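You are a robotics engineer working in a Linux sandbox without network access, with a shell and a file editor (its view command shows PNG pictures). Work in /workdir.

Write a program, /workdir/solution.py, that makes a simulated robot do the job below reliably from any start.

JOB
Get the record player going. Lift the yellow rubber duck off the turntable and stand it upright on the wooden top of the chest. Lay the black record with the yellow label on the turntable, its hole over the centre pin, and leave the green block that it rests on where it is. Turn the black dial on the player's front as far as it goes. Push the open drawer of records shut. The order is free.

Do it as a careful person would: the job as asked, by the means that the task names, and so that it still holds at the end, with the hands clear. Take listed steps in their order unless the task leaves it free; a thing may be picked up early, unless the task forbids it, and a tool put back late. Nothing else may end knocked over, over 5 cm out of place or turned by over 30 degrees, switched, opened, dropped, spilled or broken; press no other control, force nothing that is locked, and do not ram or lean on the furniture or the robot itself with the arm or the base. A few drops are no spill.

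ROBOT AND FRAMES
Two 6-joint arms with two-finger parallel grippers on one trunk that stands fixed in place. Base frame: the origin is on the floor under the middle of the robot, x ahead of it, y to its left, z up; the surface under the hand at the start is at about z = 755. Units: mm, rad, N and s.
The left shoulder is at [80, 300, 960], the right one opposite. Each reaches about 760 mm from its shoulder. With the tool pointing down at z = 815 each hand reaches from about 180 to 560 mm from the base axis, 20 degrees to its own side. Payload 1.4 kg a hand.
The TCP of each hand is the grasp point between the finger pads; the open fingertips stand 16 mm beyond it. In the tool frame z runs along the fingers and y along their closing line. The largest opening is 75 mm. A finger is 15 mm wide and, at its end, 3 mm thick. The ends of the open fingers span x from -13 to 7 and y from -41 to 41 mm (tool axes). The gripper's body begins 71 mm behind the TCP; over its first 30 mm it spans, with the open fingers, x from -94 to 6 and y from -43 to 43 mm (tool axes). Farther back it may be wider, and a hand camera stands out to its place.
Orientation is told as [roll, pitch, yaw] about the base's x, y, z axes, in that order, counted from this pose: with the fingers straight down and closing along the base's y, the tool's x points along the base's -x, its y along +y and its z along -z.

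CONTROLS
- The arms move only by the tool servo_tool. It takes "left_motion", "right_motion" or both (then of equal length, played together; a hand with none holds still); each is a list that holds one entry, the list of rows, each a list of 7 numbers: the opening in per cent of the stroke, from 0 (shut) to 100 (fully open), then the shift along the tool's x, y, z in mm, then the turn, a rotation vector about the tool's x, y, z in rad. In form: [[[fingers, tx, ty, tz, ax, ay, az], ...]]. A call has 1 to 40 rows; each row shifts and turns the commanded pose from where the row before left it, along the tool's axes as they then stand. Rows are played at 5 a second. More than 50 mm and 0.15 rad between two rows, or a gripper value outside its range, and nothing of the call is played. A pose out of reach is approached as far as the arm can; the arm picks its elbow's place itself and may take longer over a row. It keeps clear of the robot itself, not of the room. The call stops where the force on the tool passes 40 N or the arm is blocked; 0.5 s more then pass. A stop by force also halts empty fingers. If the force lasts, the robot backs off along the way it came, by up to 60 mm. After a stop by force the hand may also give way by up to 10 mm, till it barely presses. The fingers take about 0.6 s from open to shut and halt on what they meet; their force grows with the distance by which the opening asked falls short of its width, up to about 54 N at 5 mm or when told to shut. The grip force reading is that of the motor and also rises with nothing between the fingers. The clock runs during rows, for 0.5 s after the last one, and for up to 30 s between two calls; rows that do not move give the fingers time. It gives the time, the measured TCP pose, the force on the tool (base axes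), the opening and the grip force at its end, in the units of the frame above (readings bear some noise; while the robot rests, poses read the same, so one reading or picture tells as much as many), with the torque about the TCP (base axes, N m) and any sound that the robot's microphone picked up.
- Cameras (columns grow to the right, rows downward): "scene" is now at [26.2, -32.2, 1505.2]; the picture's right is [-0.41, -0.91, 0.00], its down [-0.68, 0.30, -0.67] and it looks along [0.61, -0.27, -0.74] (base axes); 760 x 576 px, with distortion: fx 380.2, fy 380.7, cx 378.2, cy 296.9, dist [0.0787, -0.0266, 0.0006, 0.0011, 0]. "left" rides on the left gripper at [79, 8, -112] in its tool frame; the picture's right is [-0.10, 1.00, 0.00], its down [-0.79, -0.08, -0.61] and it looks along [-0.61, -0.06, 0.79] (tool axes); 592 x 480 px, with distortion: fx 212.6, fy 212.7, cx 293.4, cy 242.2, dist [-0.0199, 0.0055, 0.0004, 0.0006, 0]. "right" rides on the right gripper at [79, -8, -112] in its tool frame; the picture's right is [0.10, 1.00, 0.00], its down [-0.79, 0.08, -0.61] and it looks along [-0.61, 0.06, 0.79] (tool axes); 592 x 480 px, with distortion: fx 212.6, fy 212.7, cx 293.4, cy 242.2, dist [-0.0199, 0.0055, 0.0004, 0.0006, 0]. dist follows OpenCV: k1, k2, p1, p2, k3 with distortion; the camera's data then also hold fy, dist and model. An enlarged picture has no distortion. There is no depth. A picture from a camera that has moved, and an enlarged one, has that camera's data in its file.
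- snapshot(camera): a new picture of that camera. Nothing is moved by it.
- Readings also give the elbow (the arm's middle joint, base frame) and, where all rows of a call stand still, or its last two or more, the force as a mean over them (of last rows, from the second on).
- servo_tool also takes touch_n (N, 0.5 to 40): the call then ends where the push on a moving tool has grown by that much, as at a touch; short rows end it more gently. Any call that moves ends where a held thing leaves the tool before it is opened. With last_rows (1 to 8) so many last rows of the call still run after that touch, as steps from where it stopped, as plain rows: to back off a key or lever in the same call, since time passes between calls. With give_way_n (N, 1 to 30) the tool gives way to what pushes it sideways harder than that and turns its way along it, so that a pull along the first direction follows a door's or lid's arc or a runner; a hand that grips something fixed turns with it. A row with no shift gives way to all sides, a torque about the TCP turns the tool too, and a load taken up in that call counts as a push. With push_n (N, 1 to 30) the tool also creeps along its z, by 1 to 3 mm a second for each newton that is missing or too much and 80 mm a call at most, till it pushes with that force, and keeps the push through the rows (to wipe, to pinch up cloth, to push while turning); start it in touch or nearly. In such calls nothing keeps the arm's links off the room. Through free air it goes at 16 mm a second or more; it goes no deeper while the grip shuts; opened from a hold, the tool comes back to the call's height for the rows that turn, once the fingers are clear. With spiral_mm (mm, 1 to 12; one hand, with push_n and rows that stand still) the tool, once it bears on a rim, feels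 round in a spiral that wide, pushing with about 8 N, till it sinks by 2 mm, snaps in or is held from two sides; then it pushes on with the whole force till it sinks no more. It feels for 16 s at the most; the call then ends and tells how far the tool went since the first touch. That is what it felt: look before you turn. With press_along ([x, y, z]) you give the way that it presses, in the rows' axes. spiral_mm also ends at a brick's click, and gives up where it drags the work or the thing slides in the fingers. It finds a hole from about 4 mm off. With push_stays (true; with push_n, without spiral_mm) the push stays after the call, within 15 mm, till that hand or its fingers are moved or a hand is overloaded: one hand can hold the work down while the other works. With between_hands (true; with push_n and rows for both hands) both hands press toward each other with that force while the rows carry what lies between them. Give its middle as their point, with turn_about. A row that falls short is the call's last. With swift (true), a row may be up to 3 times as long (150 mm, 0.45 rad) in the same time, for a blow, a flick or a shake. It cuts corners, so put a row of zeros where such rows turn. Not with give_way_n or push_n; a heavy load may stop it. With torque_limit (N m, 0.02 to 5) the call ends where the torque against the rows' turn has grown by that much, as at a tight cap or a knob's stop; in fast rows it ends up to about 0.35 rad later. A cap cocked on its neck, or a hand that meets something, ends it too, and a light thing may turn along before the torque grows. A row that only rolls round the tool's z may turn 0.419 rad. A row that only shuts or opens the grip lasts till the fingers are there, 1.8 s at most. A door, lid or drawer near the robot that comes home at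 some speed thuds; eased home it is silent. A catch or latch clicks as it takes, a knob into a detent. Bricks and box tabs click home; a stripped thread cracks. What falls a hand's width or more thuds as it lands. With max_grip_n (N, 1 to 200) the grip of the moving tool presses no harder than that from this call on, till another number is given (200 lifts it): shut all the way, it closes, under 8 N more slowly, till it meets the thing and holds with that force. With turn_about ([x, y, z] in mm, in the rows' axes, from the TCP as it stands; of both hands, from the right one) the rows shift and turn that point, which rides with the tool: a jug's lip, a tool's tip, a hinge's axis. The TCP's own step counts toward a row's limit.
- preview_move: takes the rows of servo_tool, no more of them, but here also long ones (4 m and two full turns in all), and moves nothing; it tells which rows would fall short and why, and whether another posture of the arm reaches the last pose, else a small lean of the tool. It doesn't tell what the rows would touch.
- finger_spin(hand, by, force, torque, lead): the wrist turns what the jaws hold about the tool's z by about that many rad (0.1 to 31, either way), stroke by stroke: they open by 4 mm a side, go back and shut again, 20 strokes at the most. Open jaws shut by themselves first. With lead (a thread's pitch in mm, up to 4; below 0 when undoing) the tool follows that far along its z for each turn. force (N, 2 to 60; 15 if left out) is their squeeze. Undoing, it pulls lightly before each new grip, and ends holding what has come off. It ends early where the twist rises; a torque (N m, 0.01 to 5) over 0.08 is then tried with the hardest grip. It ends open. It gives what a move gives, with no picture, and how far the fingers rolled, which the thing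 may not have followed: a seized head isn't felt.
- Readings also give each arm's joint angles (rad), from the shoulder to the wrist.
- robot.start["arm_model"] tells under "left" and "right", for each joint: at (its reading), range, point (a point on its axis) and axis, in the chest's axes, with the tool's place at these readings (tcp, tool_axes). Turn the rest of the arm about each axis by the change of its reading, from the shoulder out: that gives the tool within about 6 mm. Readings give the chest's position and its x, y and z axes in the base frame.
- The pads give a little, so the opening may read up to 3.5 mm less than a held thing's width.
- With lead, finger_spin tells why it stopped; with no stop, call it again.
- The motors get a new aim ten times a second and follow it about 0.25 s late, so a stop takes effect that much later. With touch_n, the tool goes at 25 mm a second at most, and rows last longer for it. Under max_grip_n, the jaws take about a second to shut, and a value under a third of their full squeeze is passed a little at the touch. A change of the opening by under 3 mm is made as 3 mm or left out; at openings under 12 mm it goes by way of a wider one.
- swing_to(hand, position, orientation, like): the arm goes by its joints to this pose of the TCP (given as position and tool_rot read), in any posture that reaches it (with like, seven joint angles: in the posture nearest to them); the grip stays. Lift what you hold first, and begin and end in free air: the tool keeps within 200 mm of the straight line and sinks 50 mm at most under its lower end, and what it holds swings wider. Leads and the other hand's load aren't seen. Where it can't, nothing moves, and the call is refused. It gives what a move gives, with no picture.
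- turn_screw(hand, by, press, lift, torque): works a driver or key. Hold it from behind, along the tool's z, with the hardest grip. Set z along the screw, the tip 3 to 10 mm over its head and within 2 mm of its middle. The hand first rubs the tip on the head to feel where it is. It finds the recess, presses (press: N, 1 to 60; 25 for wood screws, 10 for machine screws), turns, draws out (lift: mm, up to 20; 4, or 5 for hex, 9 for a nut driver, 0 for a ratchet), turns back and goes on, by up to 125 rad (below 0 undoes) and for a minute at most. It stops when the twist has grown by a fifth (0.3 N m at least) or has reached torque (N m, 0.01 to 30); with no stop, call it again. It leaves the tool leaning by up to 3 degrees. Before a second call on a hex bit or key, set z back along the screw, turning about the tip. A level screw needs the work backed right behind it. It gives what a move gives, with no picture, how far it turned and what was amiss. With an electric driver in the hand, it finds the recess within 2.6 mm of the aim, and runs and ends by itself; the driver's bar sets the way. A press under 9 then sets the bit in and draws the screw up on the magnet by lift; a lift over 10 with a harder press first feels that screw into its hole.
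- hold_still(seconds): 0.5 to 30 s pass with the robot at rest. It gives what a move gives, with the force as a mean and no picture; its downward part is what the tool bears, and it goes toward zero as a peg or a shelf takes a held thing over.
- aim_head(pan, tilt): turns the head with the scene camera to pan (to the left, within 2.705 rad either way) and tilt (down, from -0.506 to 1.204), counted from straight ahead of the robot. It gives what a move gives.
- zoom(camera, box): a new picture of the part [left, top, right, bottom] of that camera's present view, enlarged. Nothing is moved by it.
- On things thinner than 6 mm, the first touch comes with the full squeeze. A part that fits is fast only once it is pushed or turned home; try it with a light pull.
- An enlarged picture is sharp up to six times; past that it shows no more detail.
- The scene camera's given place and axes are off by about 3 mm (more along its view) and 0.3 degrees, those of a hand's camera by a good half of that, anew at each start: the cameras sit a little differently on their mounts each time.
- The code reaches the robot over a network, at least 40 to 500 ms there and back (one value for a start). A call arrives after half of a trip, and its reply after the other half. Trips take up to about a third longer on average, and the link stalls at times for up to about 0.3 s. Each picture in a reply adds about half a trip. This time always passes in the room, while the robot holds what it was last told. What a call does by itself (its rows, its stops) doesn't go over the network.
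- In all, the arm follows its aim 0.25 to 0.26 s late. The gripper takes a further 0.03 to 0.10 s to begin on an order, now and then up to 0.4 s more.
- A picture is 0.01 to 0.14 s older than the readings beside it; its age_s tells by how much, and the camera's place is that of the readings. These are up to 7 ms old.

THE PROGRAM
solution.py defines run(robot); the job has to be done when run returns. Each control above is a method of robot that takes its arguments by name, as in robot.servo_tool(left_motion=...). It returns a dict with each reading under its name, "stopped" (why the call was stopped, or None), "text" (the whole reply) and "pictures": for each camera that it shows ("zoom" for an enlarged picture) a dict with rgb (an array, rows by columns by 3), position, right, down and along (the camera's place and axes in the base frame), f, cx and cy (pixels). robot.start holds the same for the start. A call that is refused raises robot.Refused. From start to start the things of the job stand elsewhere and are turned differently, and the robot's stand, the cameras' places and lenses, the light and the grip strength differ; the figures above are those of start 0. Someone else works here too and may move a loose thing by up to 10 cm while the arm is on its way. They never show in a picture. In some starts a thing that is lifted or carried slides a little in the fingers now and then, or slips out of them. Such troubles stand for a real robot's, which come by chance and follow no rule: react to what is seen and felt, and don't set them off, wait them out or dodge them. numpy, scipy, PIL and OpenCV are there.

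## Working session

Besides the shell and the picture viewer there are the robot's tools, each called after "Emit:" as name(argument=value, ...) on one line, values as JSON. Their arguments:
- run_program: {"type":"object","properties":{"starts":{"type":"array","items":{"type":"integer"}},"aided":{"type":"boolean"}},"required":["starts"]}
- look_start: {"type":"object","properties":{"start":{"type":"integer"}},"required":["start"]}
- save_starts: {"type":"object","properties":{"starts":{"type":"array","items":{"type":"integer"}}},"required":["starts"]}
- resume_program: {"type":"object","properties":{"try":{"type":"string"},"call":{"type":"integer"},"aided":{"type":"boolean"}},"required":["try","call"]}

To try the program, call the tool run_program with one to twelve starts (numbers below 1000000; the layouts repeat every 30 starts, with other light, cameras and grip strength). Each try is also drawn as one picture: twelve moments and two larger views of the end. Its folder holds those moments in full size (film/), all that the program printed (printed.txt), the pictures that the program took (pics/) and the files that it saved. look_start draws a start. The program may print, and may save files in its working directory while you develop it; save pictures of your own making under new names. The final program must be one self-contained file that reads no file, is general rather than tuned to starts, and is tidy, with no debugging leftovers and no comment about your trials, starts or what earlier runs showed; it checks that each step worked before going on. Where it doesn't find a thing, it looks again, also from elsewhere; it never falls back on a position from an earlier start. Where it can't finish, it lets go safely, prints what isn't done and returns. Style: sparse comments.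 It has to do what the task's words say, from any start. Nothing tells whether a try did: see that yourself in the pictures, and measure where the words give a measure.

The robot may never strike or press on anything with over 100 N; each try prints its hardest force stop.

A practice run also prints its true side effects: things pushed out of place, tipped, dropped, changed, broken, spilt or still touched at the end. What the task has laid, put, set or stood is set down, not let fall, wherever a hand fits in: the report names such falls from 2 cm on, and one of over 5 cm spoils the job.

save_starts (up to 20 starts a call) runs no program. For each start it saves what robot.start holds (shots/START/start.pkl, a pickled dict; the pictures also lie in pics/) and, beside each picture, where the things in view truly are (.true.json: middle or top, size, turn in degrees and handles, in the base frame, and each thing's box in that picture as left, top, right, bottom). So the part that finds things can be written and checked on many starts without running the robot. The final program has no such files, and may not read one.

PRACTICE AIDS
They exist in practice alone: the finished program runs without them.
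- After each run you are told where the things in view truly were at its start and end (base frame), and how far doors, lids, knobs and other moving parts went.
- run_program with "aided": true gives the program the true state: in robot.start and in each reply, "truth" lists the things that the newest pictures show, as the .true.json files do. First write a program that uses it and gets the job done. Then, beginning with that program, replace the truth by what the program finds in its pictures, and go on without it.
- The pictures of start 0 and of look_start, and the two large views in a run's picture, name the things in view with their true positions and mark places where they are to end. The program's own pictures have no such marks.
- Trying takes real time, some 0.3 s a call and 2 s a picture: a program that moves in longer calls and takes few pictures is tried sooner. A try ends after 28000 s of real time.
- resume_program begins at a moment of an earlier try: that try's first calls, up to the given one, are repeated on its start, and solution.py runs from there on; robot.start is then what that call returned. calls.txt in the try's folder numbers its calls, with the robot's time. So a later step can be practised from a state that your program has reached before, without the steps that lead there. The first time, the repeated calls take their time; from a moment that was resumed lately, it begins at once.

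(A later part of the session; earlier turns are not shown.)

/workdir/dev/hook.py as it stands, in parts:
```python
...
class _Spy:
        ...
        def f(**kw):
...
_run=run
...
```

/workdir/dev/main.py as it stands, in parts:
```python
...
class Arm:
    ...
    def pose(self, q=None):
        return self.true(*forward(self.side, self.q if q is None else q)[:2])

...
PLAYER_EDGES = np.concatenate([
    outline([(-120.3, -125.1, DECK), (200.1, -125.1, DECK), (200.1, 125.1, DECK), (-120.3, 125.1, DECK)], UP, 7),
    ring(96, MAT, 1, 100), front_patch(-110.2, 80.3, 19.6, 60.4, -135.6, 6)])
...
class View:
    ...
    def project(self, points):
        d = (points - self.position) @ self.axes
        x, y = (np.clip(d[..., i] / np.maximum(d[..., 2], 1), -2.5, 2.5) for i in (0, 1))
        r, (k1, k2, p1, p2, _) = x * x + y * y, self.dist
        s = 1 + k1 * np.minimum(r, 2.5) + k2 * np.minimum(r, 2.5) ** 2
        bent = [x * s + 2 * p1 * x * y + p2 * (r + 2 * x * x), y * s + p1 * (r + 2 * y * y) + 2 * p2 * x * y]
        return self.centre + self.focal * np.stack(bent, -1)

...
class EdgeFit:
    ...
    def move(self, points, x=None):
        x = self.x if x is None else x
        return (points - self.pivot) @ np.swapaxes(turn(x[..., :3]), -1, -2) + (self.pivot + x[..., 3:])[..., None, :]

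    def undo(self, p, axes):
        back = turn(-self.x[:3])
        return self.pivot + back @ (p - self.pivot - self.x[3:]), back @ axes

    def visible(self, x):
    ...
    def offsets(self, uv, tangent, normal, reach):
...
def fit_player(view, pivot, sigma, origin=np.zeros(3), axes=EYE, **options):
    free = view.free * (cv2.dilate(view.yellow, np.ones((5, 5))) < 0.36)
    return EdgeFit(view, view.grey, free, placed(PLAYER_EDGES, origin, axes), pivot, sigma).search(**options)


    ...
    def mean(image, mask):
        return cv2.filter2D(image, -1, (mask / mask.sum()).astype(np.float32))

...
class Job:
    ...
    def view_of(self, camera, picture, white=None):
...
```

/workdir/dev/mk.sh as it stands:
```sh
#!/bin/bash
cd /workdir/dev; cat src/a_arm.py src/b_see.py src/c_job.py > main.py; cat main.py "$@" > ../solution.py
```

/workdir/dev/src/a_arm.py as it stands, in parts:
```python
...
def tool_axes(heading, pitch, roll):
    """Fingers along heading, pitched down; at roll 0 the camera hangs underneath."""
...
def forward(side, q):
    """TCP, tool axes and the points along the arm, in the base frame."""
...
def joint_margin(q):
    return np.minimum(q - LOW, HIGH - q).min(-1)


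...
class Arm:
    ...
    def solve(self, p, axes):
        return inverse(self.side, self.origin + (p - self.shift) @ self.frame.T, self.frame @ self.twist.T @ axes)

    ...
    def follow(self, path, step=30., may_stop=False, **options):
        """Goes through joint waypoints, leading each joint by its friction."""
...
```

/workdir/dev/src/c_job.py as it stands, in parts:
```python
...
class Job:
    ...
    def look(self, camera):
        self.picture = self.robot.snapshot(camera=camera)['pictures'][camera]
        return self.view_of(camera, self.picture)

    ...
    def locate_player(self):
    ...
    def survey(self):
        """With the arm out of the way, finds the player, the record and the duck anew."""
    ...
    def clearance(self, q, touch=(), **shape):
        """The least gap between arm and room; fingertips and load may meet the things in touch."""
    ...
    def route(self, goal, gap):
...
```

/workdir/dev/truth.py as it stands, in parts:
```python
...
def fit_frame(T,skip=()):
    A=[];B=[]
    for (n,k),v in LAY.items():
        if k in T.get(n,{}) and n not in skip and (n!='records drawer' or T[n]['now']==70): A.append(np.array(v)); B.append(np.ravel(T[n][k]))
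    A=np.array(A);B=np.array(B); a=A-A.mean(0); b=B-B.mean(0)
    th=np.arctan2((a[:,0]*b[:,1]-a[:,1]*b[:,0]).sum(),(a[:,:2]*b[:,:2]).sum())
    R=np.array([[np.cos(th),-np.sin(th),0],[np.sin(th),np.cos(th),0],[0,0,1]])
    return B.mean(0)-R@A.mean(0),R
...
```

View /workdir/runs/008_start7/film.png

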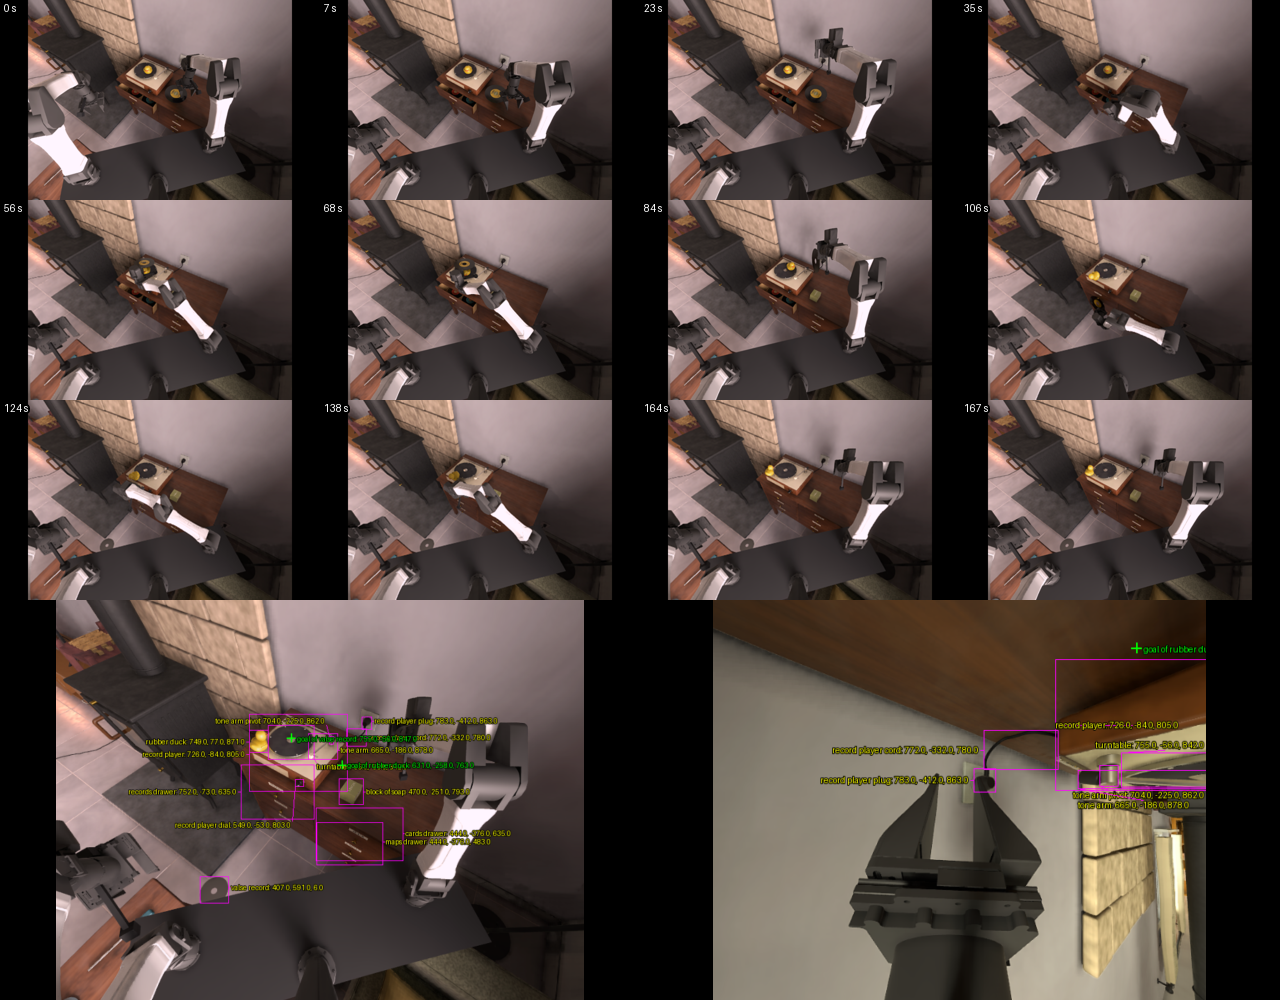

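```bash
cd /workdir/dev; cat > lg.py <<'E'
import pickle,sys,glob
exec(open('/workdir/dev/main.py').read())
np.set_printoptions(precision=1,suppress=True,linewidth=200); d=np.degrees
def load(run):
    if '_' not in run: run=sorted(glob.glob('/workdir/runs/*_start'+run))[-1].split('/')[-1]
    return pickle.load(open(f'/workdir/runs/{run}/log.pkl','rb'))
def bgr(p,g=.7): return np.clip((p['rgb'][:,:,::-1]/255.)**g*255,0,255).astype(np.uint8).copy()
def tile(ims,cols,w,out='/workdir/dev/t.jpg'):
    h=int(w*.8); ims=[cv2.resize(i,(w,h),interpolation=cv2.INTER_AREA) for i in ims]
    while len(ims)%cols: ims.append(ims[0]*0)
    cv2.imwrite(out,np.vstack([np.hstack(ims[i:i+cols]) for i in range(0,len(ims),cols)]))
def pic(L,n): return list(L[n-1][2]['pictures'].values())[0]
def draw(p,fit):
    im=bgr(p); im[...,0]=np.where(fit.free<.5,np.minimum(im[...,0].astype(int)+60,255),im[...,0])
    P,uv,t,n=fit.visible(fit.x); off,tr=fit.offsets(uv,t,n,2)
    for u,k in zip(uv,tr*np.exp(-.5*off**2)): cv2.circle(im,tuple(np.round(u*8).astype(int)),10,(0,255,0) if k>.4 else (0,0,255),-1,cv2.LINE_AA,3)
    return im
if __name__=='__main__':
    st,L=load(sys.argv[1]); tile([bgr(pic(L,int(n))) for n in sys.argv[4:]],int(sys.argv[2]),int(sys.argv[3]))
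E
cat > t4.py <<'E'
from lg import *
st,L=load('008_start7'); ims=[]
class R: start=st
for n in (10,12,38):
    j=Job(R); j.arm.origin,j.arm.frame,j.arm.shift,j.arm.twist=L[n-1][4]; j.arm.reply=L[n-2][2]
    v=j.view_of('right',pic(L,n)); p,A=j.arm.pose(); f=fit_player(v,p-200*A[:,2],[.05,.05,.05,10,10,10]); print(f.support,f.seen,d(f.x[:3]),f.x[3:]); ims.append(draw(pic(L,n),f))
print([(i+1,l[0],l[3][:22]) for i,l in enumerate(L) if l[0]=='zoom' and l[1]['camera']=='right'])
ims+=[bgr(pic(L,n)) for n in (44,85,101)]
tile(ims,3,592)
E
python t4.py
```

```text
105.16010495364321 184 [ 2.6  4.3 -0.4] [  9.  -15.3  10.9]
66.98451229538765 154 [ 0.3  0.5 -0.1] [ 3.5 -3.3 -0.4]
73.0679240673674 80 [ 0.9  5.6 -0.6] [ 14.3 -16.5   8.8]
[(21, 'zoom', 'enlarge<sight_record<p'), (27, 'zoom', 'enlarge<sight_record<p'), (44, 'zoom', 'enlarge<lay_record<_ru'), (81, 'zoom', 'enlarge<turn_dial<_run'), (85, 'zoom', 'enlarge<turn_dial<_run'), (101, 'zoom', 'enlarge<turn_dial<_run')]
```

View /workdir/dev/t.jpg

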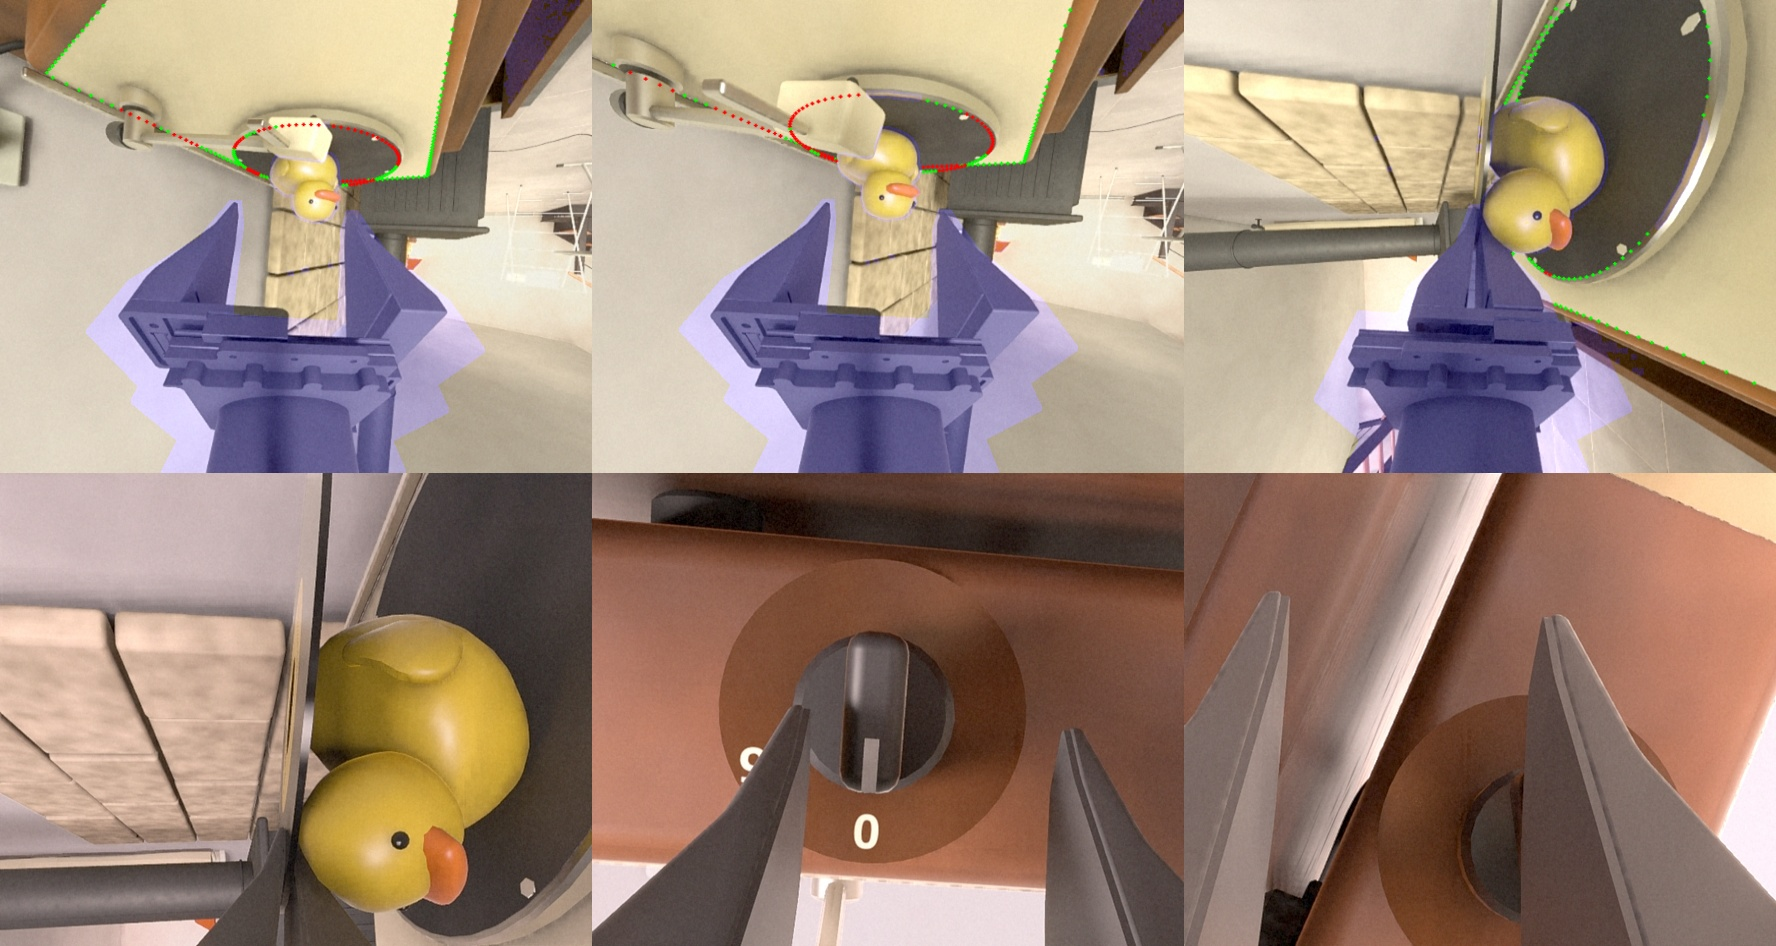

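```bash
cd /workdir/dev; cat > exp2.py <<'E'

def run(robot):
    job = Job(robot); job.locate_player(); job.survey(); arm=job.arm
    job.record=job.block=np.array([340,-60,61.])
    rng=np.random.default_rng(1); N=60000
    axes=tool_axes(rng.uniform(.6,3.4,N),rng.uniform(0,1.3,N),rng.uniform(-np.pi,np.pi,N))
    p=np.stack([rng.uniform(-50,450,N),rng.uniform(-330,100,N),rng.uniform(20,330,N)],1)
    q,sl=arm.solve(p,axes); ok=(sl>5)&(joint_margin(q)>.08); q,p,axes=q[ok],p[ok],axes[ok]
    cam=p+axes@np.array([79,-8,-112.]); A=axes@np.array([[.1,1,0],[-.79,.08,-.61],[-.61,.06,.79]]).T
    dd=(PLAYER_EDGES[::4,0][None]-cam[:,None])@A; x,y=dd[...,0]/dd[...,2],dd[...,1]/dd[...,2]
    vis=((dd[...,2]>30)&(np.abs(x)<1.3)&(y>-1.05)&((y<-.15)|(np.abs(x)>.9)&(y<1))).mean(1)
    ok=(vis>.55)&(cam[:,2]>130); q=q[ok]; q=q[job.clearance(q)>60]; print(len(q))
    S=[0]
    for k in range(13): S.append(int(np.min([np.linalg.norm((q-q[i])*[1.5,2,1.5,1,1,.5],axis=1) for i in S],0).argmax()))
    order=[];cur=arm.q
    while S: i=min(S,key=lambda i:np.linalg.norm(q[i]-cur)); S.remove(i); order.append(i); cur=q[i]
    for n,i in enumerate(order):
        try: arm.follow(job.route(q[i],60))
        except Hitch as h: print(h); continue
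        job.look('right')
        if n%4==1:
            for s in (1,-1):
                arm.follow([q[i]+s*.05]); arm.follow([q[i]]); job.look('right')
E
./mk.sh exp2.py hook.py
```

```text
(no output)
```

Emit:
run_program(starts=[7,21,10,3], aided=true)

```text
start 7: the program ran to its end; ended at 102 s after 59 calls; force stops 0; side effects: none; picture: runs/009_start7/film.png
truly, at the start (base frame, mm): rubber duck middle [721.0, -74.0, 885.0], turned 160.0 degrees; music chest top top [631.0, -258.0, 763.0], turned -135.0 degrees; valse record middle [470.0, -251.0, 824.0], turned -45.0 degrees; turntable top [754.0, -56.0, 847.0], turned -135.0 degrees; record player dial middle [549.0, -53.0, 803.0], turned to 0.0 degrees (shut 0.0, open 60.0); records drawer middle [703.0, -23.0, 635.0], slid to 70.0 (shut 0.0, open 299.0); block of soap middle [470.0, -251.0, 793.0], turned -45.0 degrees; cards drawer middle [444.0, -376.0, 635.0], slid to 0.0 (shut 0.0, open 299.0); tone arm middle [665.0, -186.0, 878.0], turned to -13.6 degrees (shut -14.0, open 0.0); tone arm pivot middle [704.0, -225.0, 862.0], turned to 0.0 degrees (shut 0.0, open 36.0); record player cord middle [772.0, -332.0, 780.0]; record player plug middle [783.0, -412.0, 863.0], turned -135.0 degrees; record player middle [726.0, -84.0, 805.0], turned -135.0 degrees; maps drawer middle [444.0, -376.0, 483.0], slid to 0.0 (shut 0.0, open 299.0); tango record middle [601.0, -55.0, 598.0], turned -37.0 degrees; turntable middle [754.0, -56.0, 842.0], turned to 0.0 degrees (shut 0.0, open 360.0)
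truly, at the end (base frame, mm): rubber duck middle [721.0, -74.0, 885.0], turned 160.0 degrees; music chest top top [631.0, -258.0, 763.0], turned -135.0 degrees; valse record middle [470.0, -251.0, 824.0], turned -45.0 degrees; turntable top [754.0, -56.0, 847.0], turned -135.0 degrees; record player dial middle [549.0, -53.0, 803.0], turned to 0.0 degrees (shut 0.0, open 60.0); records drawer middle [703.0, -23.0, 635.0], slid to 70.0 (shut 0.0, open 299.0); block of soap middle [470.0, -251.0, 793.0], turned -45.0 degrees; tone arm middle [665.0, -186.0, 878.0], turned to -13.6 degrees (shut -14.0, open 0.0); cards drawer middle [444.0, -376.0, 635.0], slid to 0.0 (shut 0.0, open 299.0); tone arm pivot middle [704.0, -225.0, 862.0], turned to 0.0 degrees (shut 0.0, open 36.0)
truly, parts that move: record player dial turns from 0 (shut) to 60 (open) degrees: 0 at the start, 0 to 0 on the way, 0 at the end; records drawer slides from 0 (shut) to 299 (open) mm: 70 at the start, 70 to 70 on the way, 70 at the end; cards drawer slides from 0 (shut) to 299 (open) mm: 0 at the start, 0 to 0 on the way, 0 at the end; tone arm turns from -14 (shut) to 0 (open) degrees: -13.6 at the start, -13.6 to -13.6 on the way, -13.6 at the end; tone arm pivot turns from 0 (shut) to 36 (open) degrees: 0 at the start, 0 to 0 on the way, 0 at the end; maps drawer slides from 0 (shut) to 299 (open) mm: 0 at the start, 0 to 0 on the way, 0 at the end; turntable turns from 0 (shut) to 360 (open) degrees: 0 at the start, 0 to 0 on the way, 0 at the end
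q [0.61, -0.35, 2.32, 0.56, 2.07, 1.86]  
  #37 snapshot right look<_run_code<_run_module_as_main
route  [0.0s]
  #38 t66 _run_code 12 p [ 197.2 -170.4  197.5] F [ 9.3 -2.4 -3.1] T [1. 2. 4.] w 75.0 0.0 q [0.56, 0.7, 0.99, 1.32, 2.01, 1.95]  
  #39 snapshot right look<_run_code<_run_module_as_main
  #40 t67 _run_code 2 p [ 218.  -191.9  156.2] F [ 7.5  0.4 -0.5] T [-7.  3.  6.] w 75.0 0.1 q [0.62, 0.76, 1.05, 1.38, 2.06, 2.01]  
  #41 t68 _run_code 2 p [ 200.  -171.6  191.1] F [-0.1 -0.3 -1.6] T [ 7. -1. -2.] w 75.0 0.1 q [0.56, 0.7, 1.01, 1.31, 2.01, 1.95]  
  #42 snapshot right look<_run_code<_run_module_as_main
  #43 t70 _run_code 2 p [ 183.6 -153.1  240.3] F [-10.6   1.8   3.8] T [ -2. -11.   1.] w 75.0 0.1 q [0.52, 0.64, 0.95, 1.26, 1.96, 1.91]  
  #44 t71 _run_code 2 p [ 201.7 -173.2  195.6] F [-4.1  0.7  2.6] T [-6. -5.  5.] w 75.0 0.0 q [0.56, 0.68, 1.03, 1.3, 2.01, 1.95]  
  #45 snapshot right look<_run_code<_run_module_as_main
route  [0.0s]
  #46 t77 _run_code 22 p [450.6  13.8 242.4] F [ 1.6  3.1 -1.8] T [  1. -11.   3.] w 75.0 0.0 q [-0.66, 0.46, 1.87, 0.87, 0.25, 1.5]  
  #47 snapshot right look<_run_code<_run_module_as_main
route  [0.2s]
  #48 t84 _run_code 30 p [  97.7 -182.5  218.6] F [-1.  -0.3  0.3] T [3. 0. 9.] w 75.0 0.1 q [0.82, 0.83, 1.71, -0.93, 2.85, 1.8]  
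  #49 snapshot right look<_run_code<_run_module_as_main
route  [0.0s]
  #50 t91 _run_code 28 p [ 374.3 -111.3  208.3] F [-4.  -1.7 -2.4] T [-4. -2. -6.] w 75.0 0.1 q [0.64, 0.09, 2.72, -1.15, 2.57, -0.7]  
  #51 snapshot right look<_run_code<_run_module_as_main
route  [0.0s]
  #52 t96 _run_code 16 p [ 427.7 -190.7  237.1] F [-3.3 -1.5  2.2] T [-4.  4. -8.] w 75.0 0.0 q [0.85, -0.85, 2.93, -0.08, 2.21, -1.66]  
  #53 snapshot right look<_run_code<_run_module_as_main
  #54 t97 _run_code 2 p [ 441.8 -196.2  194.3] F [-0.7  0.6  1.2] T [ 1.  8. -3.] w 75.0 0.2 q [0.91, -0.78, 2.98, -0.02, 2.26, -1.6]  
  #55 t98 _run_code 2 p [ 430.6 -190.9  235.1] F [ 0.3  1.1 -3.1] T [-0.  4. -2.] w 75.0 0.0 q [0.85, -0.86, 2.93, -0.04, 2.21, -1.67]  
  #56 snapshot right look<_run_code<_run_module_as_main
  #57 t100 _run_code 2 p [ 419.9 -186.   280.5] F [ 0.7 -1.8 -5. ] T [ 1.  6. -4.] w 75.0 0.0 q [0.81, -0.89, 2.88, -0.13, 2.17, -1.72]  
  #58 t101 _run_code 2 p [ 426.7 -190.6  234.9] F [ 1.6  2.5 -0.7] T [ 1.  2. 11.] w 75.0 0.1 q [0.85, -0.83, 2.92, -0.06, 2.2, -1.66]  
  #59 snapshot right look<_run_code<_run_module_as_main
































































end

start 21: the program ran to its end; ended at 99 s after 59 calls; force stops 0; side effects: none; picture: runs/009_start21/film.png
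truly, at the start (base frame, mm): rubber duck middle [560.0, -553.0, 888.0], turned -4.0 degrees; music chest top top [321.0, -667.0, 766.0], turned -174.0 degrees; valse record middle [199.0, -562.0, 827.0], turned -84.0 degrees; turntable top [544.0, -585.0, 850.0], turned -174.0 degrees; record player dial middle [384.0, -456.0, 806.0], turned to 0.0 degrees (shut 0.0, open 60.0); records drawer middle [523.0, -528.0, 637.0], slid to 70.0 (shut 0.0, open 299.0); block of soap middle [199.0, -562.0, 796.0], turned -84.0 degrees; tone arm middle [393.0, -632.0, 880.0], turned to -13.6 degrees (shut -14.0, open 0.0); tone arm pivot middle [399.0, -686.0, 865.0], turned to 0.0 degrees (shut 0.0, open 36.0); cards drawer middle [101.0, -644.0, 637.0], slid to 0.0 (shut 0.0, open 299.0); record player cord middle [385.0, -813.0, 783.0]; record player plug middle [344.0, -882.0, 866.0], turned -174.0 degrees; record player middle [504.0, -589.0, 808.0], turned -174.0 degrees; turntable middle [544.0, -585.0, 844.0], turned to 0.0 degrees (shut 0.0, open 360.0); tango record middle [424.0, -489.0, 601.0], turned -76.0 degrees; maps drawer middle [101.0, -644.0, 485.0], slid to 0.0 (shut 0.0, open 299.0)
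truly, at the end (base frame, mm): rubber duck middle [560.0, -553.0, 888.0], turned -4.0 degrees; valse record middle [199.0, -562.0, 827.0], turned -84.0 degrees; turntable top [544.0, -585.0, 850.0], turned -174.0 degrees; record player dial middle [384.0, -456.0, 806.0], turned to 0.0 degrees (shut 0.0, open 60.0); records drawer middle [523.0, -528.0, 637.0], slid to 70.0 (shut 0.0, open 299.0); tone arm middle [393.0, -632.0, 880.0], turned to -13.6 degrees (shut -14.0, open 0.0); turntable middle [544.0, -585.0, 844.0], turned to 0.0 degrees (shut 0.0, open 360.0); record player middle [504.0, -589.0, 808.0], turned -174.0 degrees; block of soap middle [199.0, -562.0, 796.0], turned -84.0 degrees; tango record middle [424.0, -489.0, 601.0], turned -76.0 degrees; gavotte record middle [612.0, -469.0, 601.0], turned 17.0 degrees
truly, parts that move: record player dial turns from 0 (shut) to 60 (open) degrees: 0 at the start, 0 to 0 on the way, 0 at the end; records drawer slides from 0 (shut) to 299 (open) mm: 70 at the start, 70 to 70 on the way, 70 at the end; tone arm turns from -14 (shut) to 0 (open) degrees: -13.6 at the start, -13.6 to -13.6 on the way, -13.6 at the end; tone arm pivot turns from 0 (shut) to 36 (open) degrees: 0 at the start, 0 to 0 on the way, 0 at the end; cards drawer slides from 0 (shut) to 299 (open) mm: 0 at the start, 0 to 0 on the way, 0 at the end; turntable turns from 0 (shut) to 360 (open) degrees: 0 at the start, 0 to 0 on the way, 0 at the end; maps drawer slides from 0 (shut) to 299 (open) mm: 0 at the start, 0 to 0 on the way, 0 at the end
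oute  [0.0s]
  #37 t65 _run_code 16 p [133.2 -42.7 266.1] F [-2.1  1.5  1.5] T [-3. -3. -9.] w 75.1 0.0 q [-1.02, 0.39, 2.07, -0.79, 0.27, 1.31]  
  #38 snapshot right look<_run_code<_run_module_as_main
  #39 t66 _run_code 3 p [121.  -61.4 230.1] F [0.1 1.1 1.3] T [2. 2. 3.] w 75.1 0.1 q [-0.98, 0.43, 2.13, -0.74, 0.32, 1.35]  
  #40 t67 _run_code 2 p [134.3 -46.7 263.2] F [-1.1  0.8 -2.9] T [-1. -4. -7.] w 75.1 0.0 q [-1.02, 0.38, 2.08, -0.71, 0.27, 1.28]  
  #41 snapshot right look<_run_code<_run_module_as_main
  #42 t68 _run_code 3 p [152.5 -33.1 300.7] F [-0.7  2.4 -2.6] T [-5. -3. -2.] w 75.1 0.0 q [-1.08, 0.33, 2.03, -0.8, 0.21, 1.23]  
  #43 t70 _run_code 3 p [136.4 -44.8 268.4] F [ 1.2 -1.6  1.6] T [5. 6. 6.] w 75.1 0.1 q [-1.03, 0.37, 2.08, -0.76, 0.26, 1.29]  
  #44 snapshot right look<_run_code<_run_module_as_main
route  [0.0s]
  #45 t73 _run_code 12 p [ 189.7 -165.4  325.4] F [-0.4  3.9  1.3] T [11. -0.  7.] w 75.1 0.1 q [-0.83, -0.7, 2.81, -0.55, 1.08, 1.61]  
  #46 snapshot right look<_run_code<_run_module_as_main
route  [0.0s]
  #47 t78 _run_code 22 p [ 437.8 -113.9  272.3] F [-5.1 -0.3 -1.3] T [-5. -3.  0.] w 75.1 0.0 q [-2.28, -0.46, 2.6, 1.05, 0.27, 1.5]  
  #48 snapshot right look<_run_code<_run_module_as_main
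route  [0.2s]
  #49 t87 _run_code 40 p [418.3 -20.2 232.5] F [ 1.  -1.3  0.6] T [-5.  5. -2.] w 75.1 0.1 q [-1.86, -0.23, 2.84, -1.0, 0.21, -0.72]  
  #50 t88 _run_code 1 p [415.7 -19.9 236.1] F [ 1.9 -0.7  3.5] T [-3. -3.  4.] w 75.1 0.0 q [-1.85, -0.23, 2.85, -1.03, 0.21, -0.79]  
  #51 snapshot right look<_run_code<_run_module_as_main
route  [0.2s]
  #52 t95 _run_code 31 p [  97.3 -188.2  213.2] F [ 1.3  1.  -1.3] T [0. 1. 8.] w 75.1 0.2 q [0.12, 0.3, 2.71, -1.38, 2.82, 1.79]  
  #53 snapshot right look<_run_code<_run_module_as_main
  #54 t96 _run_code 2 p [ 112.1 -201.1  176.9] F [-3.7  2.4 -4.5] T [5. 3. 0.] w 75.1 0.0 q [0.17, 0.35, 2.76, -1.34, 2.87, 1.84]  
  #55 t97 _run_code 2 p [  97.3 -188.9  222.5] F [1.5 0.  4.5] T [-7. -7. -1.] w 75.1 0.0 q [0.12, 0.27, 2.71, -1.39, 2.82, 1.8]  
  #56 snapshot right look<_run_code<_run_module_as_main
  #57 t98 _run_code 2 p [  91.1 -176.2  254.9] F [ 0.7 -0.8 -2.9] T [-1.  2. -7.] w 75.1 0.1 q [0.07, 0.24, 2.67, -1.45, 2.77, 1.74]  
  #58 t99 _run_code 2 p [  98.6 -186.7  213.6] F [-1.5  2.1 -1.3] T [3. 5. 2.] w 75.1 0.2 q [0.11, 0.29, 2.71, -1.39, 2.81, 1.8]  
  #59 snapshot right look<_run_code<_run_module_as_main
































































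end

start 10: the program ran to its end; ended at 96 s after 58 calls; force stops 0; side effects: none; picture: runs/009_start10/film.png
truly, at the start (base frame, mm): rubber duck middle [567.0, 104.0, 885.0], turned 138.0 degrees; music chest top top [687.0, -111.0, 763.0], turned -84.0 degrees; valse record middle [581.0, -233.0, 824.0], turned 6.0 degrees; turntable top [604.0, 112.0, 847.0], turned -84.0 degrees; record player dial middle [475.0, -48.0, 803.0], turned to 0.0 degrees (shut 0.0, open 60.0); records drawer middle [547.0, 91.0, 635.0], slid to 70.0 (shut 0.0, open 299.0); block of soap middle [581.0, -233.0, 793.0], turned 6.0 degrees; turntable middle [604.0, 112.0, 842.0], turned to 0.0 degrees (shut 0.0, open 360.0); record player middle [608.0, 72.0, 806.0], turned -84.0 degrees; gavotte record middle [487.0, 180.0, 599.0], turned 108.0 degrees; tone arm middle [651.0, -39.0, 878.0], turned to -13.6 degrees (shut -14.0, open 0.0); cards drawer middle [663.0, -330.0, 635.0], slid to 0.0 (shut 0.0, open 299.0); tone arm pivot middle [705.0, -33.0, 862.0], turned to 0.0 degrees (shut 0.0, open 36.0); tango record middle [508.0, -9.0, 599.0], turned 14.0 degrees
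truly, at the end (base frame, mm): rubber duck middle [567.0, 104.0, 885.0], turned 138.0 degrees; music chest top top [687.0, -111.0, 763.0], turned -84.0 degrees; valse record middle [581.0, -233.0, 824.0], turned 6.0 degrees; record player dial middle [475.0, -48.0, 803.0], turned to 0.0 degrees (shut 0.0, open 60.0); records drawer middle [547.0, 91.0, 635.0], slid to 70.0 (shut 0.0, open 299.0); tone arm middle [651.0, -39.0, 878.0], turned to -13.6 degrees (shut -14.0, open 0.0); tone arm pivot middle [705.0, -33.0, 862.0], turned to 0.0 degrees (shut 0.0, open 36.0); block of soap middle [581.0, -233.0, 793.0], turned 6.0 degrees; record player middle [608.0, 72.0, 806.0], turned -84.0 degrees; turntable middle [604.0, 112.0, 842.0], turned to 0.0 degrees (shut 0.0, open 360.0); record player cord middle [832.0, -46.0, 780.0]; record player plug middle [901.0, -87.0, 863.0], turned -84.0 degrees; tango record middle [508.0, -9.0, 599.0], turned 14.0 degrees; cards drawer middle [663.0, -330.0, 635.0], slid to 0.0 (shut 0.0, open 299.0)
truly, parts that move: record player dial turns from 0 (shut) to 60 (open) degrees: 0 at the start, 0 to 0 on the way, 0 at the end; records drawer slides from 0 (shut) to 299 (open) mm: 70 at the start, 70 to 70 on the way, 70 at the end; turntable turns from 0 (shut) to 360 (open) degrees: 0 at the start, 0 to 0 on the way, 0 at the end; tone arm turns from -14 (shut) to 0 (open) degrees: -13.6 at the start, -13.6 to -13.6 on the way, -13.6 at the end; cards drawer slides from 0 (shut) to 299 (open) mm: 0 at the start, 0 to 0 on the way, 0 at the end; tone arm pivot turns from 0 (shut) to 36 (open) degrees: 0 at the start, 0 to 0 on the way, 0 at the end; turntable turns from 0 (shut) to 360 (open) degrees: 0 at the start, 0 to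 0 on the way, 0 at the end; candles drawer slides from 0 (shut) to 299 (open) mm: 0 at the start, 0 to 0 on the way, 0 at the end
 F [ 2.5 -0.7  0.2] T [2. 5. 5.] w 74.9 0.1 q [-0.46, -0.46, 2.24, 0.8, 0.76, 1.82]  
  #36 snapshot right look<_run_code<_run_module_as_main
route  [0.0s]
  #37 t66 _run_code 10 p [268.8 -84.2 310.5] F [-1.8 -7.3 -0.9] T [-3. -1. -1.] w 74.9 0.0 q [-0.05, 0.39, 1.69, 0.15, 0.61, 1.95]  
  #38 snapshot right look<_run_code<_run_module_as_main
  #39 t67 _run_code 2 p [245.5 -87.2 265. ] F [0.8 1.3 1.8] T [ 9.  7. 11.] w 74.9 0.1 q [0.0, 0.44, 1.71, 0.21, 0.65, 1.98]  
  #40 t68 _run_code 2 p [265.5 -83.5 312.1] F [1.3 6.1 0. ] T [-6. -1.  7.] w 74.9 0.1 q [-0.04, 0.39, 1.68, 0.15, 0.61, 1.94]  
  #41 snapshot right look<_run_code<_run_module_as_main
  #42 t70 _run_code 3 p [285.6 -87.5 364.6] F [-0.2 -0.1 -1.8] T [-12.   1. -12.] w 74.9 0.1 q [-0.09, 0.33, 1.63, 0.1, 0.56, 1.89]  
  #43 t71 _run_code 3 p [265.6 -84.3 315. ] F [2.3 4.4 1.6] T [5. 0. 9.] w 74.9 0.1 q [-0.04, 0.38, 1.68, 0.15, 0.61, 1.94]  
  #44 snapshot right look<_run_code<_run_module_as_main
route  [0.1s]
  #45 t76 _run_code 19 p [ 365.5 -247.2   92.7] F [ 1.6 -0.8  1.1] T [2. 6. 8.] w 74.9 0.0 q [-0.47, 0.79, 2.46, -1.06, 0.21, 1.44]  
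  #46 snapshot right look<_run_code<_run_module_as_main
route  [0.2s]
  #47 t80 _run_code 18 p [ 100.3 -186.1  212.7] F [-0.3  0.2 -3.2] T [-11.   1.  10.] w 74.9 0.0 q [0.66, 0.41, 2.57, -1.38, 1.8, 1.76]  
  #48 snapshot right look<_run_code<_run_module_as_main
route  [0.2s]
  #49 t85 _run_code 19 p [ -21.2 -107.5  232.3] F [ 7.6 -5.4 -1.5] T [ 3. 12.  9.] w 74.9 0.0 q [0.89, 0.63, 1.29, 0.44, 2.24, 1.95]  
  #50 snapshot right look<_run_code<_run_module_as_main
route  [0.2s]
  #51 t90 _run_code 20 p [177.9 -83.8 206.1] F [ -3.2 -10.7  -0.2] T [ -1. -17.  -4.] w 74.9 0.1 q [0.12, 1.17, 0.61, 1.36, 0.44, 1.25]  
  #52 snapshot right look<_run_code<_run_module_as_main
  #53 t92 _run_code 3 p [ 156.4 -106.1  165.1] F [ 0.3 -0.9  0. ] T [5. 5. 5.] w 74.9 0.0 q [0.16, 1.21, 0.68, 1.42, 0.48, 1.28]  
  #54 t93 _run_code 3 p [180.6 -84.5 208.2] F [ 2.8 10.1 -0.7] T [  1. -17.   2.] w 74.9 0.1 q [0.11, 1.16, 0.61, 1.36, 0.44, 1.23]  
  #55 snapshot right look<_run_code<_run_module_as_main
  #56 t94 _run_code 2 p [206.2 -72.1 251.6] F [-2.4 -7.  -1.3] T [ 3. -6. -4.] w 74.9 0.1 q [0.06, 1.1, 0.58, 1.3, 0.39, 1.18]  
  #57 t95 _run_code 3 p [179.5 -84.7 209.8] F [2.6 1.  1.5] T [-1.  4.  2.] w 74.9 0.0 q [0.11, 1.16, 0.61, 1.37, 0.43, 1.24]  
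  #58 snapshot right look<_run_code<_run_module_as_main
































































end

start 3: the program ran to its end; ended at 86 s after 59 calls; force stops 0; side effects: none; picture: runs/009_start3/film.png
truly, at the start (base frame, mm): rubber duck middle [720.0, -21.0, 881.0], turned 114.0 degrees; music chest top top [649.0, -214.0, 759.0], turned -132.0 degrees; valse record middle [488.0, -216.0, 820.0], turned -42.0 degrees; turntable top [762.0, -5.0, 843.0], turned -132.0 degrees; record player dial middle [556.0, -14.0, 799.0], turned to 0.0 degrees (shut 0.0, open 60.0); records drawer middle [709.0, 24.0, 631.0], slid to 70.0 (shut 0.0, open 299.0); block of soap middle [488.0, -216.0, 789.0], turned -42.0 degrees; cards drawer middle [469.0, -342.0, 631.0], slid to 0.0 (shut 0.0, open 299.0); tone arm middle [680.0, -141.0, 874.0], turned to -13.6 degrees (shut -14.0, open 0.0); tone arm pivot middle [720.0, -177.0, 858.0], turned to 0.0 degrees (shut 0.0, open 36.0); record player cord middle [794.0, -280.0, 776.0]; record player plug middle [809.0, -360.0, 859.0], turned -132.0 degrees; maps drawer middle [469.0, -342.0, 479.0], slid to 0.0 (shut 0.0, open 299.0); record player middle [735.0, -35.0, 802.0], turned -132.0 degrees
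truly, at the end (base frame, mm): rubber duck middle [720.0, -21.0, 881.0], turned 114.0 degrees; music chest top top [649.0, -214.0, 759.0], turned -132.0 degrees; valse record middle [488.0, -216.0, 820.0], turned -42.0 degrees; turntable top [762.0, -5.0, 843.0], turned -132.0 degrees; record player dial middle [556.0, -14.0, 799.0], turned to 0.0 degrees (shut 0.0, open 60.0); records drawer middle [709.0, 24.0, 631.0], slid to 70.0 (shut 0.0, open 299.0); block of soap middle [488.0, -216.0, 789.0], turned -42.0 degrees; tone arm middle [680.0, -141.0, 874.0], turned to -13.6 degrees (shut -14.0, open 0.0); cards drawer middle [469.0, -342.0, 631.0], slid to 0.0 (shut 0.0, open 299.0); tone arm pivot middle [720.0, -177.0, 858.0], turned to 0.0 degrees (shut 0.0, open 36.0); tango record middle [608.0, -13.0, 595.0], turned -34.0 degrees; record player middle [735.0, -35.0, 802.0], turned -132.0 degrees; turntable middle [762.0, -5.0, 838.0], turned to 0.0 degrees (shut 0.0, open 360.0)
truly, parts that move: record player dial turns from 0 (shut) to 60 (open) degrees: 0 at the start, 0 to 0 on the way, 0 at the end; records drawer slides from 0 (shut) to 299 (open) mm: 70 at the start, 70 to 70 on the way, 70 at the end; cards drawer slides from 0 (shut) to 299 (open) mm: 0 at the start, 0 to 0 on the way, 0 at the end; tone arm turns from -14 (shut) to 0 (open) degrees: -13.6 at the start, -13.6 to -13.6 on the way, -13.6 at the end; tone arm pivot turns from 0 (shut) to 36 (open) degrees: 0 at the start, 0 to 0 on the way, 0 at the end; maps drawer slides from 0 (shut) to 299 (open) mm: 0 at the start, 0 to 0 on the way, 0 at the end; turntable turns from 0 (shut) to 360 (open) degrees: 0 at the start, 0 to 0 on the way, 0 at the end
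[-0.24, 0.86, 1.6, -0.89, 0.29, 1.54]  
  #37 snapshot right look<_run_code<_run_module_as_main
route  [0.0s]
  #38 t63 _run_code 17 p [ 422.6 -239.9  324.7] F [-0.2  4.5  2.5] T [12.  9.  6.] w 75.0 0.0 q [0.11, -0.88, 2.57, 0.32, 1.08, 1.88]  
  #39 snapshot right look<_run_code<_run_module_as_main
  #40 t64 _run_code 2 p [ 418.8 -243.9  274.2] F [ 2.1  2.2 -2.2] T [ 9. 11.  7.] w 75.0 0.1 q [0.16, -0.8, 2.62, 0.36, 1.13, 1.93]  
  #41 t65 _run_code 2 p [ 422.  -240.4  318.9] F [-1.7 -3.9 -4.8] T [ -2.  -4. -14.] w 75.0 0.1 q [0.12, -0.87, 2.58, 0.32, 1.09, 1.88]  
  #42 snapshot right look<_run_code<_run_module_as_main
  #43 t66 _run_code 2 p [ 428.5 -238.6  367.2] F [ 0.1 -0.1  1.4] T [ -9. -10. -11.] w 75.0 0.0 q [0.07, -0.92, 2.52, 0.27, 1.04, 1.84]  
  #44 t67 _run_code 2 p [ 419.5 -239.5  322.9] F [-0.2  3.5  3.1] T [ 2.  6. -1.] w 75.0 0.0 q [0.12, -0.86, 2.57, 0.31, 1.09, 1.89]  
  #45 snapshot right look<_run_code<_run_module_as_main
route  [0.0s]
  #46 t70 _run_code 12 p [ 302.  -192.4  310.6] F [ 3.6 -0.9 -2.6] T [5. 2. 2.] w 75.0 0.0 q [0.34, 0.11, 1.49, 1.13, 1.41, 1.96]  
  #47 snapshot right look<_run_code<_run_module_as_main
route  [0.0s]
  #48 t72 _run_code 8 p [ 201.  -173.1  197. ] F [12.2 -1.9 -4.6] T [-6. 11.  1.] w 75.0 0.0 q [0.6, 0.84, 0.75, 1.42, 2.01, 1.93]  
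  #49 snapshot right look<_run_code<_run_module_as_main
route  [0.0s]
  #50 t77 _run_code 20 p [  96.5 -188.5  215.2] F [-4.5  0.1  0.6] T [-0. -6.  7.] w 75.0 0.0 q [0.85, 0.89, 1.57, -0.86, 2.84, 1.79]  
  #51 snapshot right look<_run_code<_run_module_as_main
route  [0.1s]
  #52 t81 _run_code 18 p [ 343.2 -240.   127.3] F [-3.  -0.9 -2.1] T [  1. -15.  -5.] w 75.0 0.1 q [0.77, 0.13, 2.92, -1.02, 2.18, 1.78]  
  #53 snapshot right look<_run_code<_run_module_as_main
  #54 t82 _run_code 2 p [ 372.4 -248.6   86. ] F [-0.6  1.7  3.2] T [-3. -1.  6.] w 75.0 0.1 q [0.82, 0.2, 2.97, -0.98, 2.23, 1.84]  
  #55 t84 _run_code 2 p [ 342.8 -241.1  126.8] F [ 1.2 -0.9  0. ] T [ -5. -12.   3.] w 75.0 0.0 q [0.77, 0.13, 2.92, -1.0, 2.18, 1.79]  
  #56 snapshot right look<_run_code<_run_module_as_main
  #57 t85 _run_code 2 p [ 320.6 -231.2  170.2] F [ 1.4 -1.5 -3.8] T [ 2.  4. -7.] w 75.0 0.0 q [0.73, 0.08, 2.86, -1.06, 2.14, 1.74]  
  #58 t86 _run_code 2 p [ 344.2 -239.3  123.8] F [0.2 1.1 4.2] T [  1. -10.   7.] w 75.0 0.0 q [0.77, 0.14, 2.92, -1.02, 2.19, 1.79]  
  #59 snapshot right look<_run_code<_run_module_as_main
































































end
```

```bash
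cd /workdir/dev; python - <<'E'
s=open('hook.py').read()
s=s[:s.index("def run(robot):")]+'''def run(robot):
    import contextlib
    with open('dev.txt','w') as f, contextlib.redirect_stdout(f):
        try: _run(_Spy(robot))
        finally: _pk.dump((robot.start,_LOG),open('log.pkl','wb'))
'''
open('hook.py','w').write(s)
E
cat > k1.py <<'E'
from lg import *
from truth import fit_frame
out={}
for run in ('009_start7','009_start21','009_start10','009_start3'):
    st,L=load(run); T={}
    for t in st['truth']: T.setdefault(t['name'],{}).update(t)
    o,Rp=fit_frame(T); rows=[]
    class R: start=st
    for n,l in enumerate(L):
        if l[0]=='snapshot' and l[1]['camera']=='right':
            j=Job(R); j.arm.origin,j.arm.frame=o,Rp; j.arm.reply=L[n-1][2]
            v=j.view_of('right',pic(L,n+1)); p,A=j.arm.pose(); piv=p-200*A[:,2]
            f=fit_player(v,piv,[.06,.06,.06,12,12,12],tries=6000)
            P,uv,t,nn=f.visible(f.x); off,tr=f.offsets(uv,t,nn,2); steps=np.array([1e-4]*3+[.02]*3)
            J=((v.project(f.move(P,f.x+np.diag(steps)))-uv)*nn).sum(-1).T/steps; w=tr/4/(1+(off/.5)**2)**2
            H=J.T@(J*w[:,None]); p2,A2=f.undo(p,A)
            rows.append((j.arm.q,f.x,H,piv,f.support,f.seen,p2-p,Rot.from_matrix(A2@A.T).as_rotvec()))
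    out[run]=(o,Rp,rows,L[-1][4][0]-o); print(run,[(round(r[4]),r[5]) for r in rows],L[-1][4][0]-o)
pickle.dump(out,open('k1.pkl','wb'))
E
python k1.py; cat > k2.py <<'E'
from lg import *
D=pickle.load(open('k1.pkl','rb'))
def screws(q,o,Rp,piv):
    p,A,_=forward(-1.,q); P,B,_=forward(-1.,q+np.eye(6)*1e-5)
    w=Rot.from_matrix(B@A.T).as_rotvec()/1e-5@Rp; v=(P-p)/1e-5@Rp; p=(p-o)@Rp
    return np.c_[w,v+np.cross(w,piv-p)].T
def grav(q):
    def U(q):
        p,A,(S,E,K,W,u)=forward(-1.,q); return (.9*(S+E)/2+.6*E+.6*(E+K)/2+.4*K+.4*W+.6*(W+60*A[...,2]))[...,2]*9.81e-3
    return -(U(q+np.eye(6)*1e-5)-U(q))/1e-5
for name in ('const','sag','sag+play'):
  print(name)
  for run,(o,Rp,rows,fe) in D.items():
    As=[];bs=[];keep=[]
    for q,x,H,piv,sup,seen,dp,dr in rows:
        if sup<.55*seen or sup<60: continue
        J=-screws(q,o,Rp,piv); g=grav(q); cols=[J]
        if name!='const': cols.append((J*g)[:,1:5]*.3)
        if name=='sag+play': cols.append((J*np.tanh(g/.15))[:,1:5]*.3)
        C=np.linalg.inv(H+np.diag([1/.06**2]*3+[1/144]*3))+np.diag([.002**2]*3+[1.]*3); Wt=np.linalg.cholesky(np.linalg.inv(C)).T
        A=np.hstack(cols); As.append(Wt@A); bs.append(Wt@x); keep.append((A,x,piv,q))
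    A=np.vstack(As); b=np.concatenate(bs); s=np.linalg.solve(A.T@A+np.eye(A.shape[1])/.05**2,A.T@b)
    res=[]
    for A_,x,piv,q in keep:
        r=x-A_@s; p=(forward(-1.,q)[0]-o)@Rp; res.append(np.r_[d(r[:3]),r[3:]+np.cross(r[:3],p-piv)])
    res=np.array(res); s[6:]*=.3
    print(' ',run[4:],len(keep),'mrad',np.round(s*1e3).astype(int),'rms',res.std(0),'chi %.1f'%np.sqrt(((A@(s/np.r_[[1]*6,[.3]*(len(s)-6)])-b)**2).mean()))
E
python k2.py
```

```text
009_start7 [(186, 222), (90, 130), (87, 127), (90, 129), (120, 147), (219, 244), (225, 249), (86, 150), (86, 151), (79, 135), (216, 300), (233, 286), (135, 192), (170, 182), (157, 167), (160, 169), (175, 224), (158, 178), (233, 301), (252, 300), (254, 300), (251, 300)] [-2.   4.4 -6.4]
009_start21 [(237, 309), (115, 138), (116, 141), (115, 139), (236, 262), (255, 294), (218, 238), (173, 187), (174, 187), (170, 185), (242, 300), (283, 306), (116, 139), (134, 156), (136, 162), (135, 157), (227, 253), (264, 300), (191, 237), (181, 201), (181, 204), (180, 201)] [ 6.3  7.3 -0.1]
009_start10 [(199, 246), (240, 291), (239, 288), (237, 286), (197, 248), (146, 234), (212, 234), (207, 254), (216, 261), (228, 278), (195, 237), (250, 297), (285, 311), (266, 300), (265, 300), (265, 299), (223, 262), (173, 205), (212, 252), (149, 169), (148, 169), (151, 170)] [-1.3 -0.2 -3.2]
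009_start3 [(159, 241), (113, 156), (115, 157), (113, 154), (183, 217), (262, 316), (212, 252), (239, 264), (242, 260), (240, 263), (123, 229), (244, 299), (127, 211), (274, 313), (280, 316), (276, 314), (292, 322), (186, 217), (174, 203), (235, 276), (238, 277), (226, 269)] [ 1.8 -3.8  0.3]
const
  start7 22 mrad [-31  38 -55 115 -33  -4] rms [0.9 0.6 0.6 4.6 6.8 6.3] chi 3.7
  start21 22 mrad [-13 -31  34 -54 -31 -88] rms [0.4 0.6 0.2 4.  5.7 4.5] chi 2.8
  start10 22 mrad [-16  18 -15  32 -33 -36] rms [0.3 0.4 0.3 3.  1.6 2.9] chi 1.7
  start3 21 mrad [-13  10  -8  24 -26  13] rms [0.3 0.3 0.2 2.9 2.1 2.7] chi 1.4
sag
  start7 22 mrad [-32  64 -79 114 -34  -6  -2   2   8   5] rms [1.  0.8 0.6 5.1 8.  5.3] chi 3.3
  start21 22 mrad [-12 -50  46 -52 -31 -86   2  -3  10  17] rms [0.5 0.8 0.2 4.4 6.2 2.7] chi 2.6
  start10 22 mrad [-16  10 -16  30 -32 -34   1   0   9  -5] rms [0.2 0.5 0.2 2.8 1.4 3.1] chi 1.6
  start3 21 mrad [-13   5 -18  19 -27  11   1   2  11 -18] rms [0.2 0.2 0.3 2.8 1.9 2.4] chi 1.3
sag+play
  start7 22 mrad [-31  68 -66 118 -34  -5  -2   0   7  49  -5  -6  -4 -12] rms [1.  0.8 0.6 5.1 8.  5.4] chi 3.2
  start21 22 mrad [-12 -53  42 -52 -30 -86   2  -3   6 -26   4   4   4  14] rms [0.6 0.7 0.3 4.7 6.2 2.6] chi 2.5
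  start10 22 mrad [-16  -1 -16  32 -32 -35   1   1  15   9  10  -1  -6  -4] rms [0.2 0.5 0.3 2.8 1.3 3.2] chi 1.6
  start3 21 mrad [-14   5 -26  22 -27  10   0   4  16   0   6  -2  -6  -5] rms [0.2 0.2 0.3 3.  1.9 2.5] chi 1.2
```

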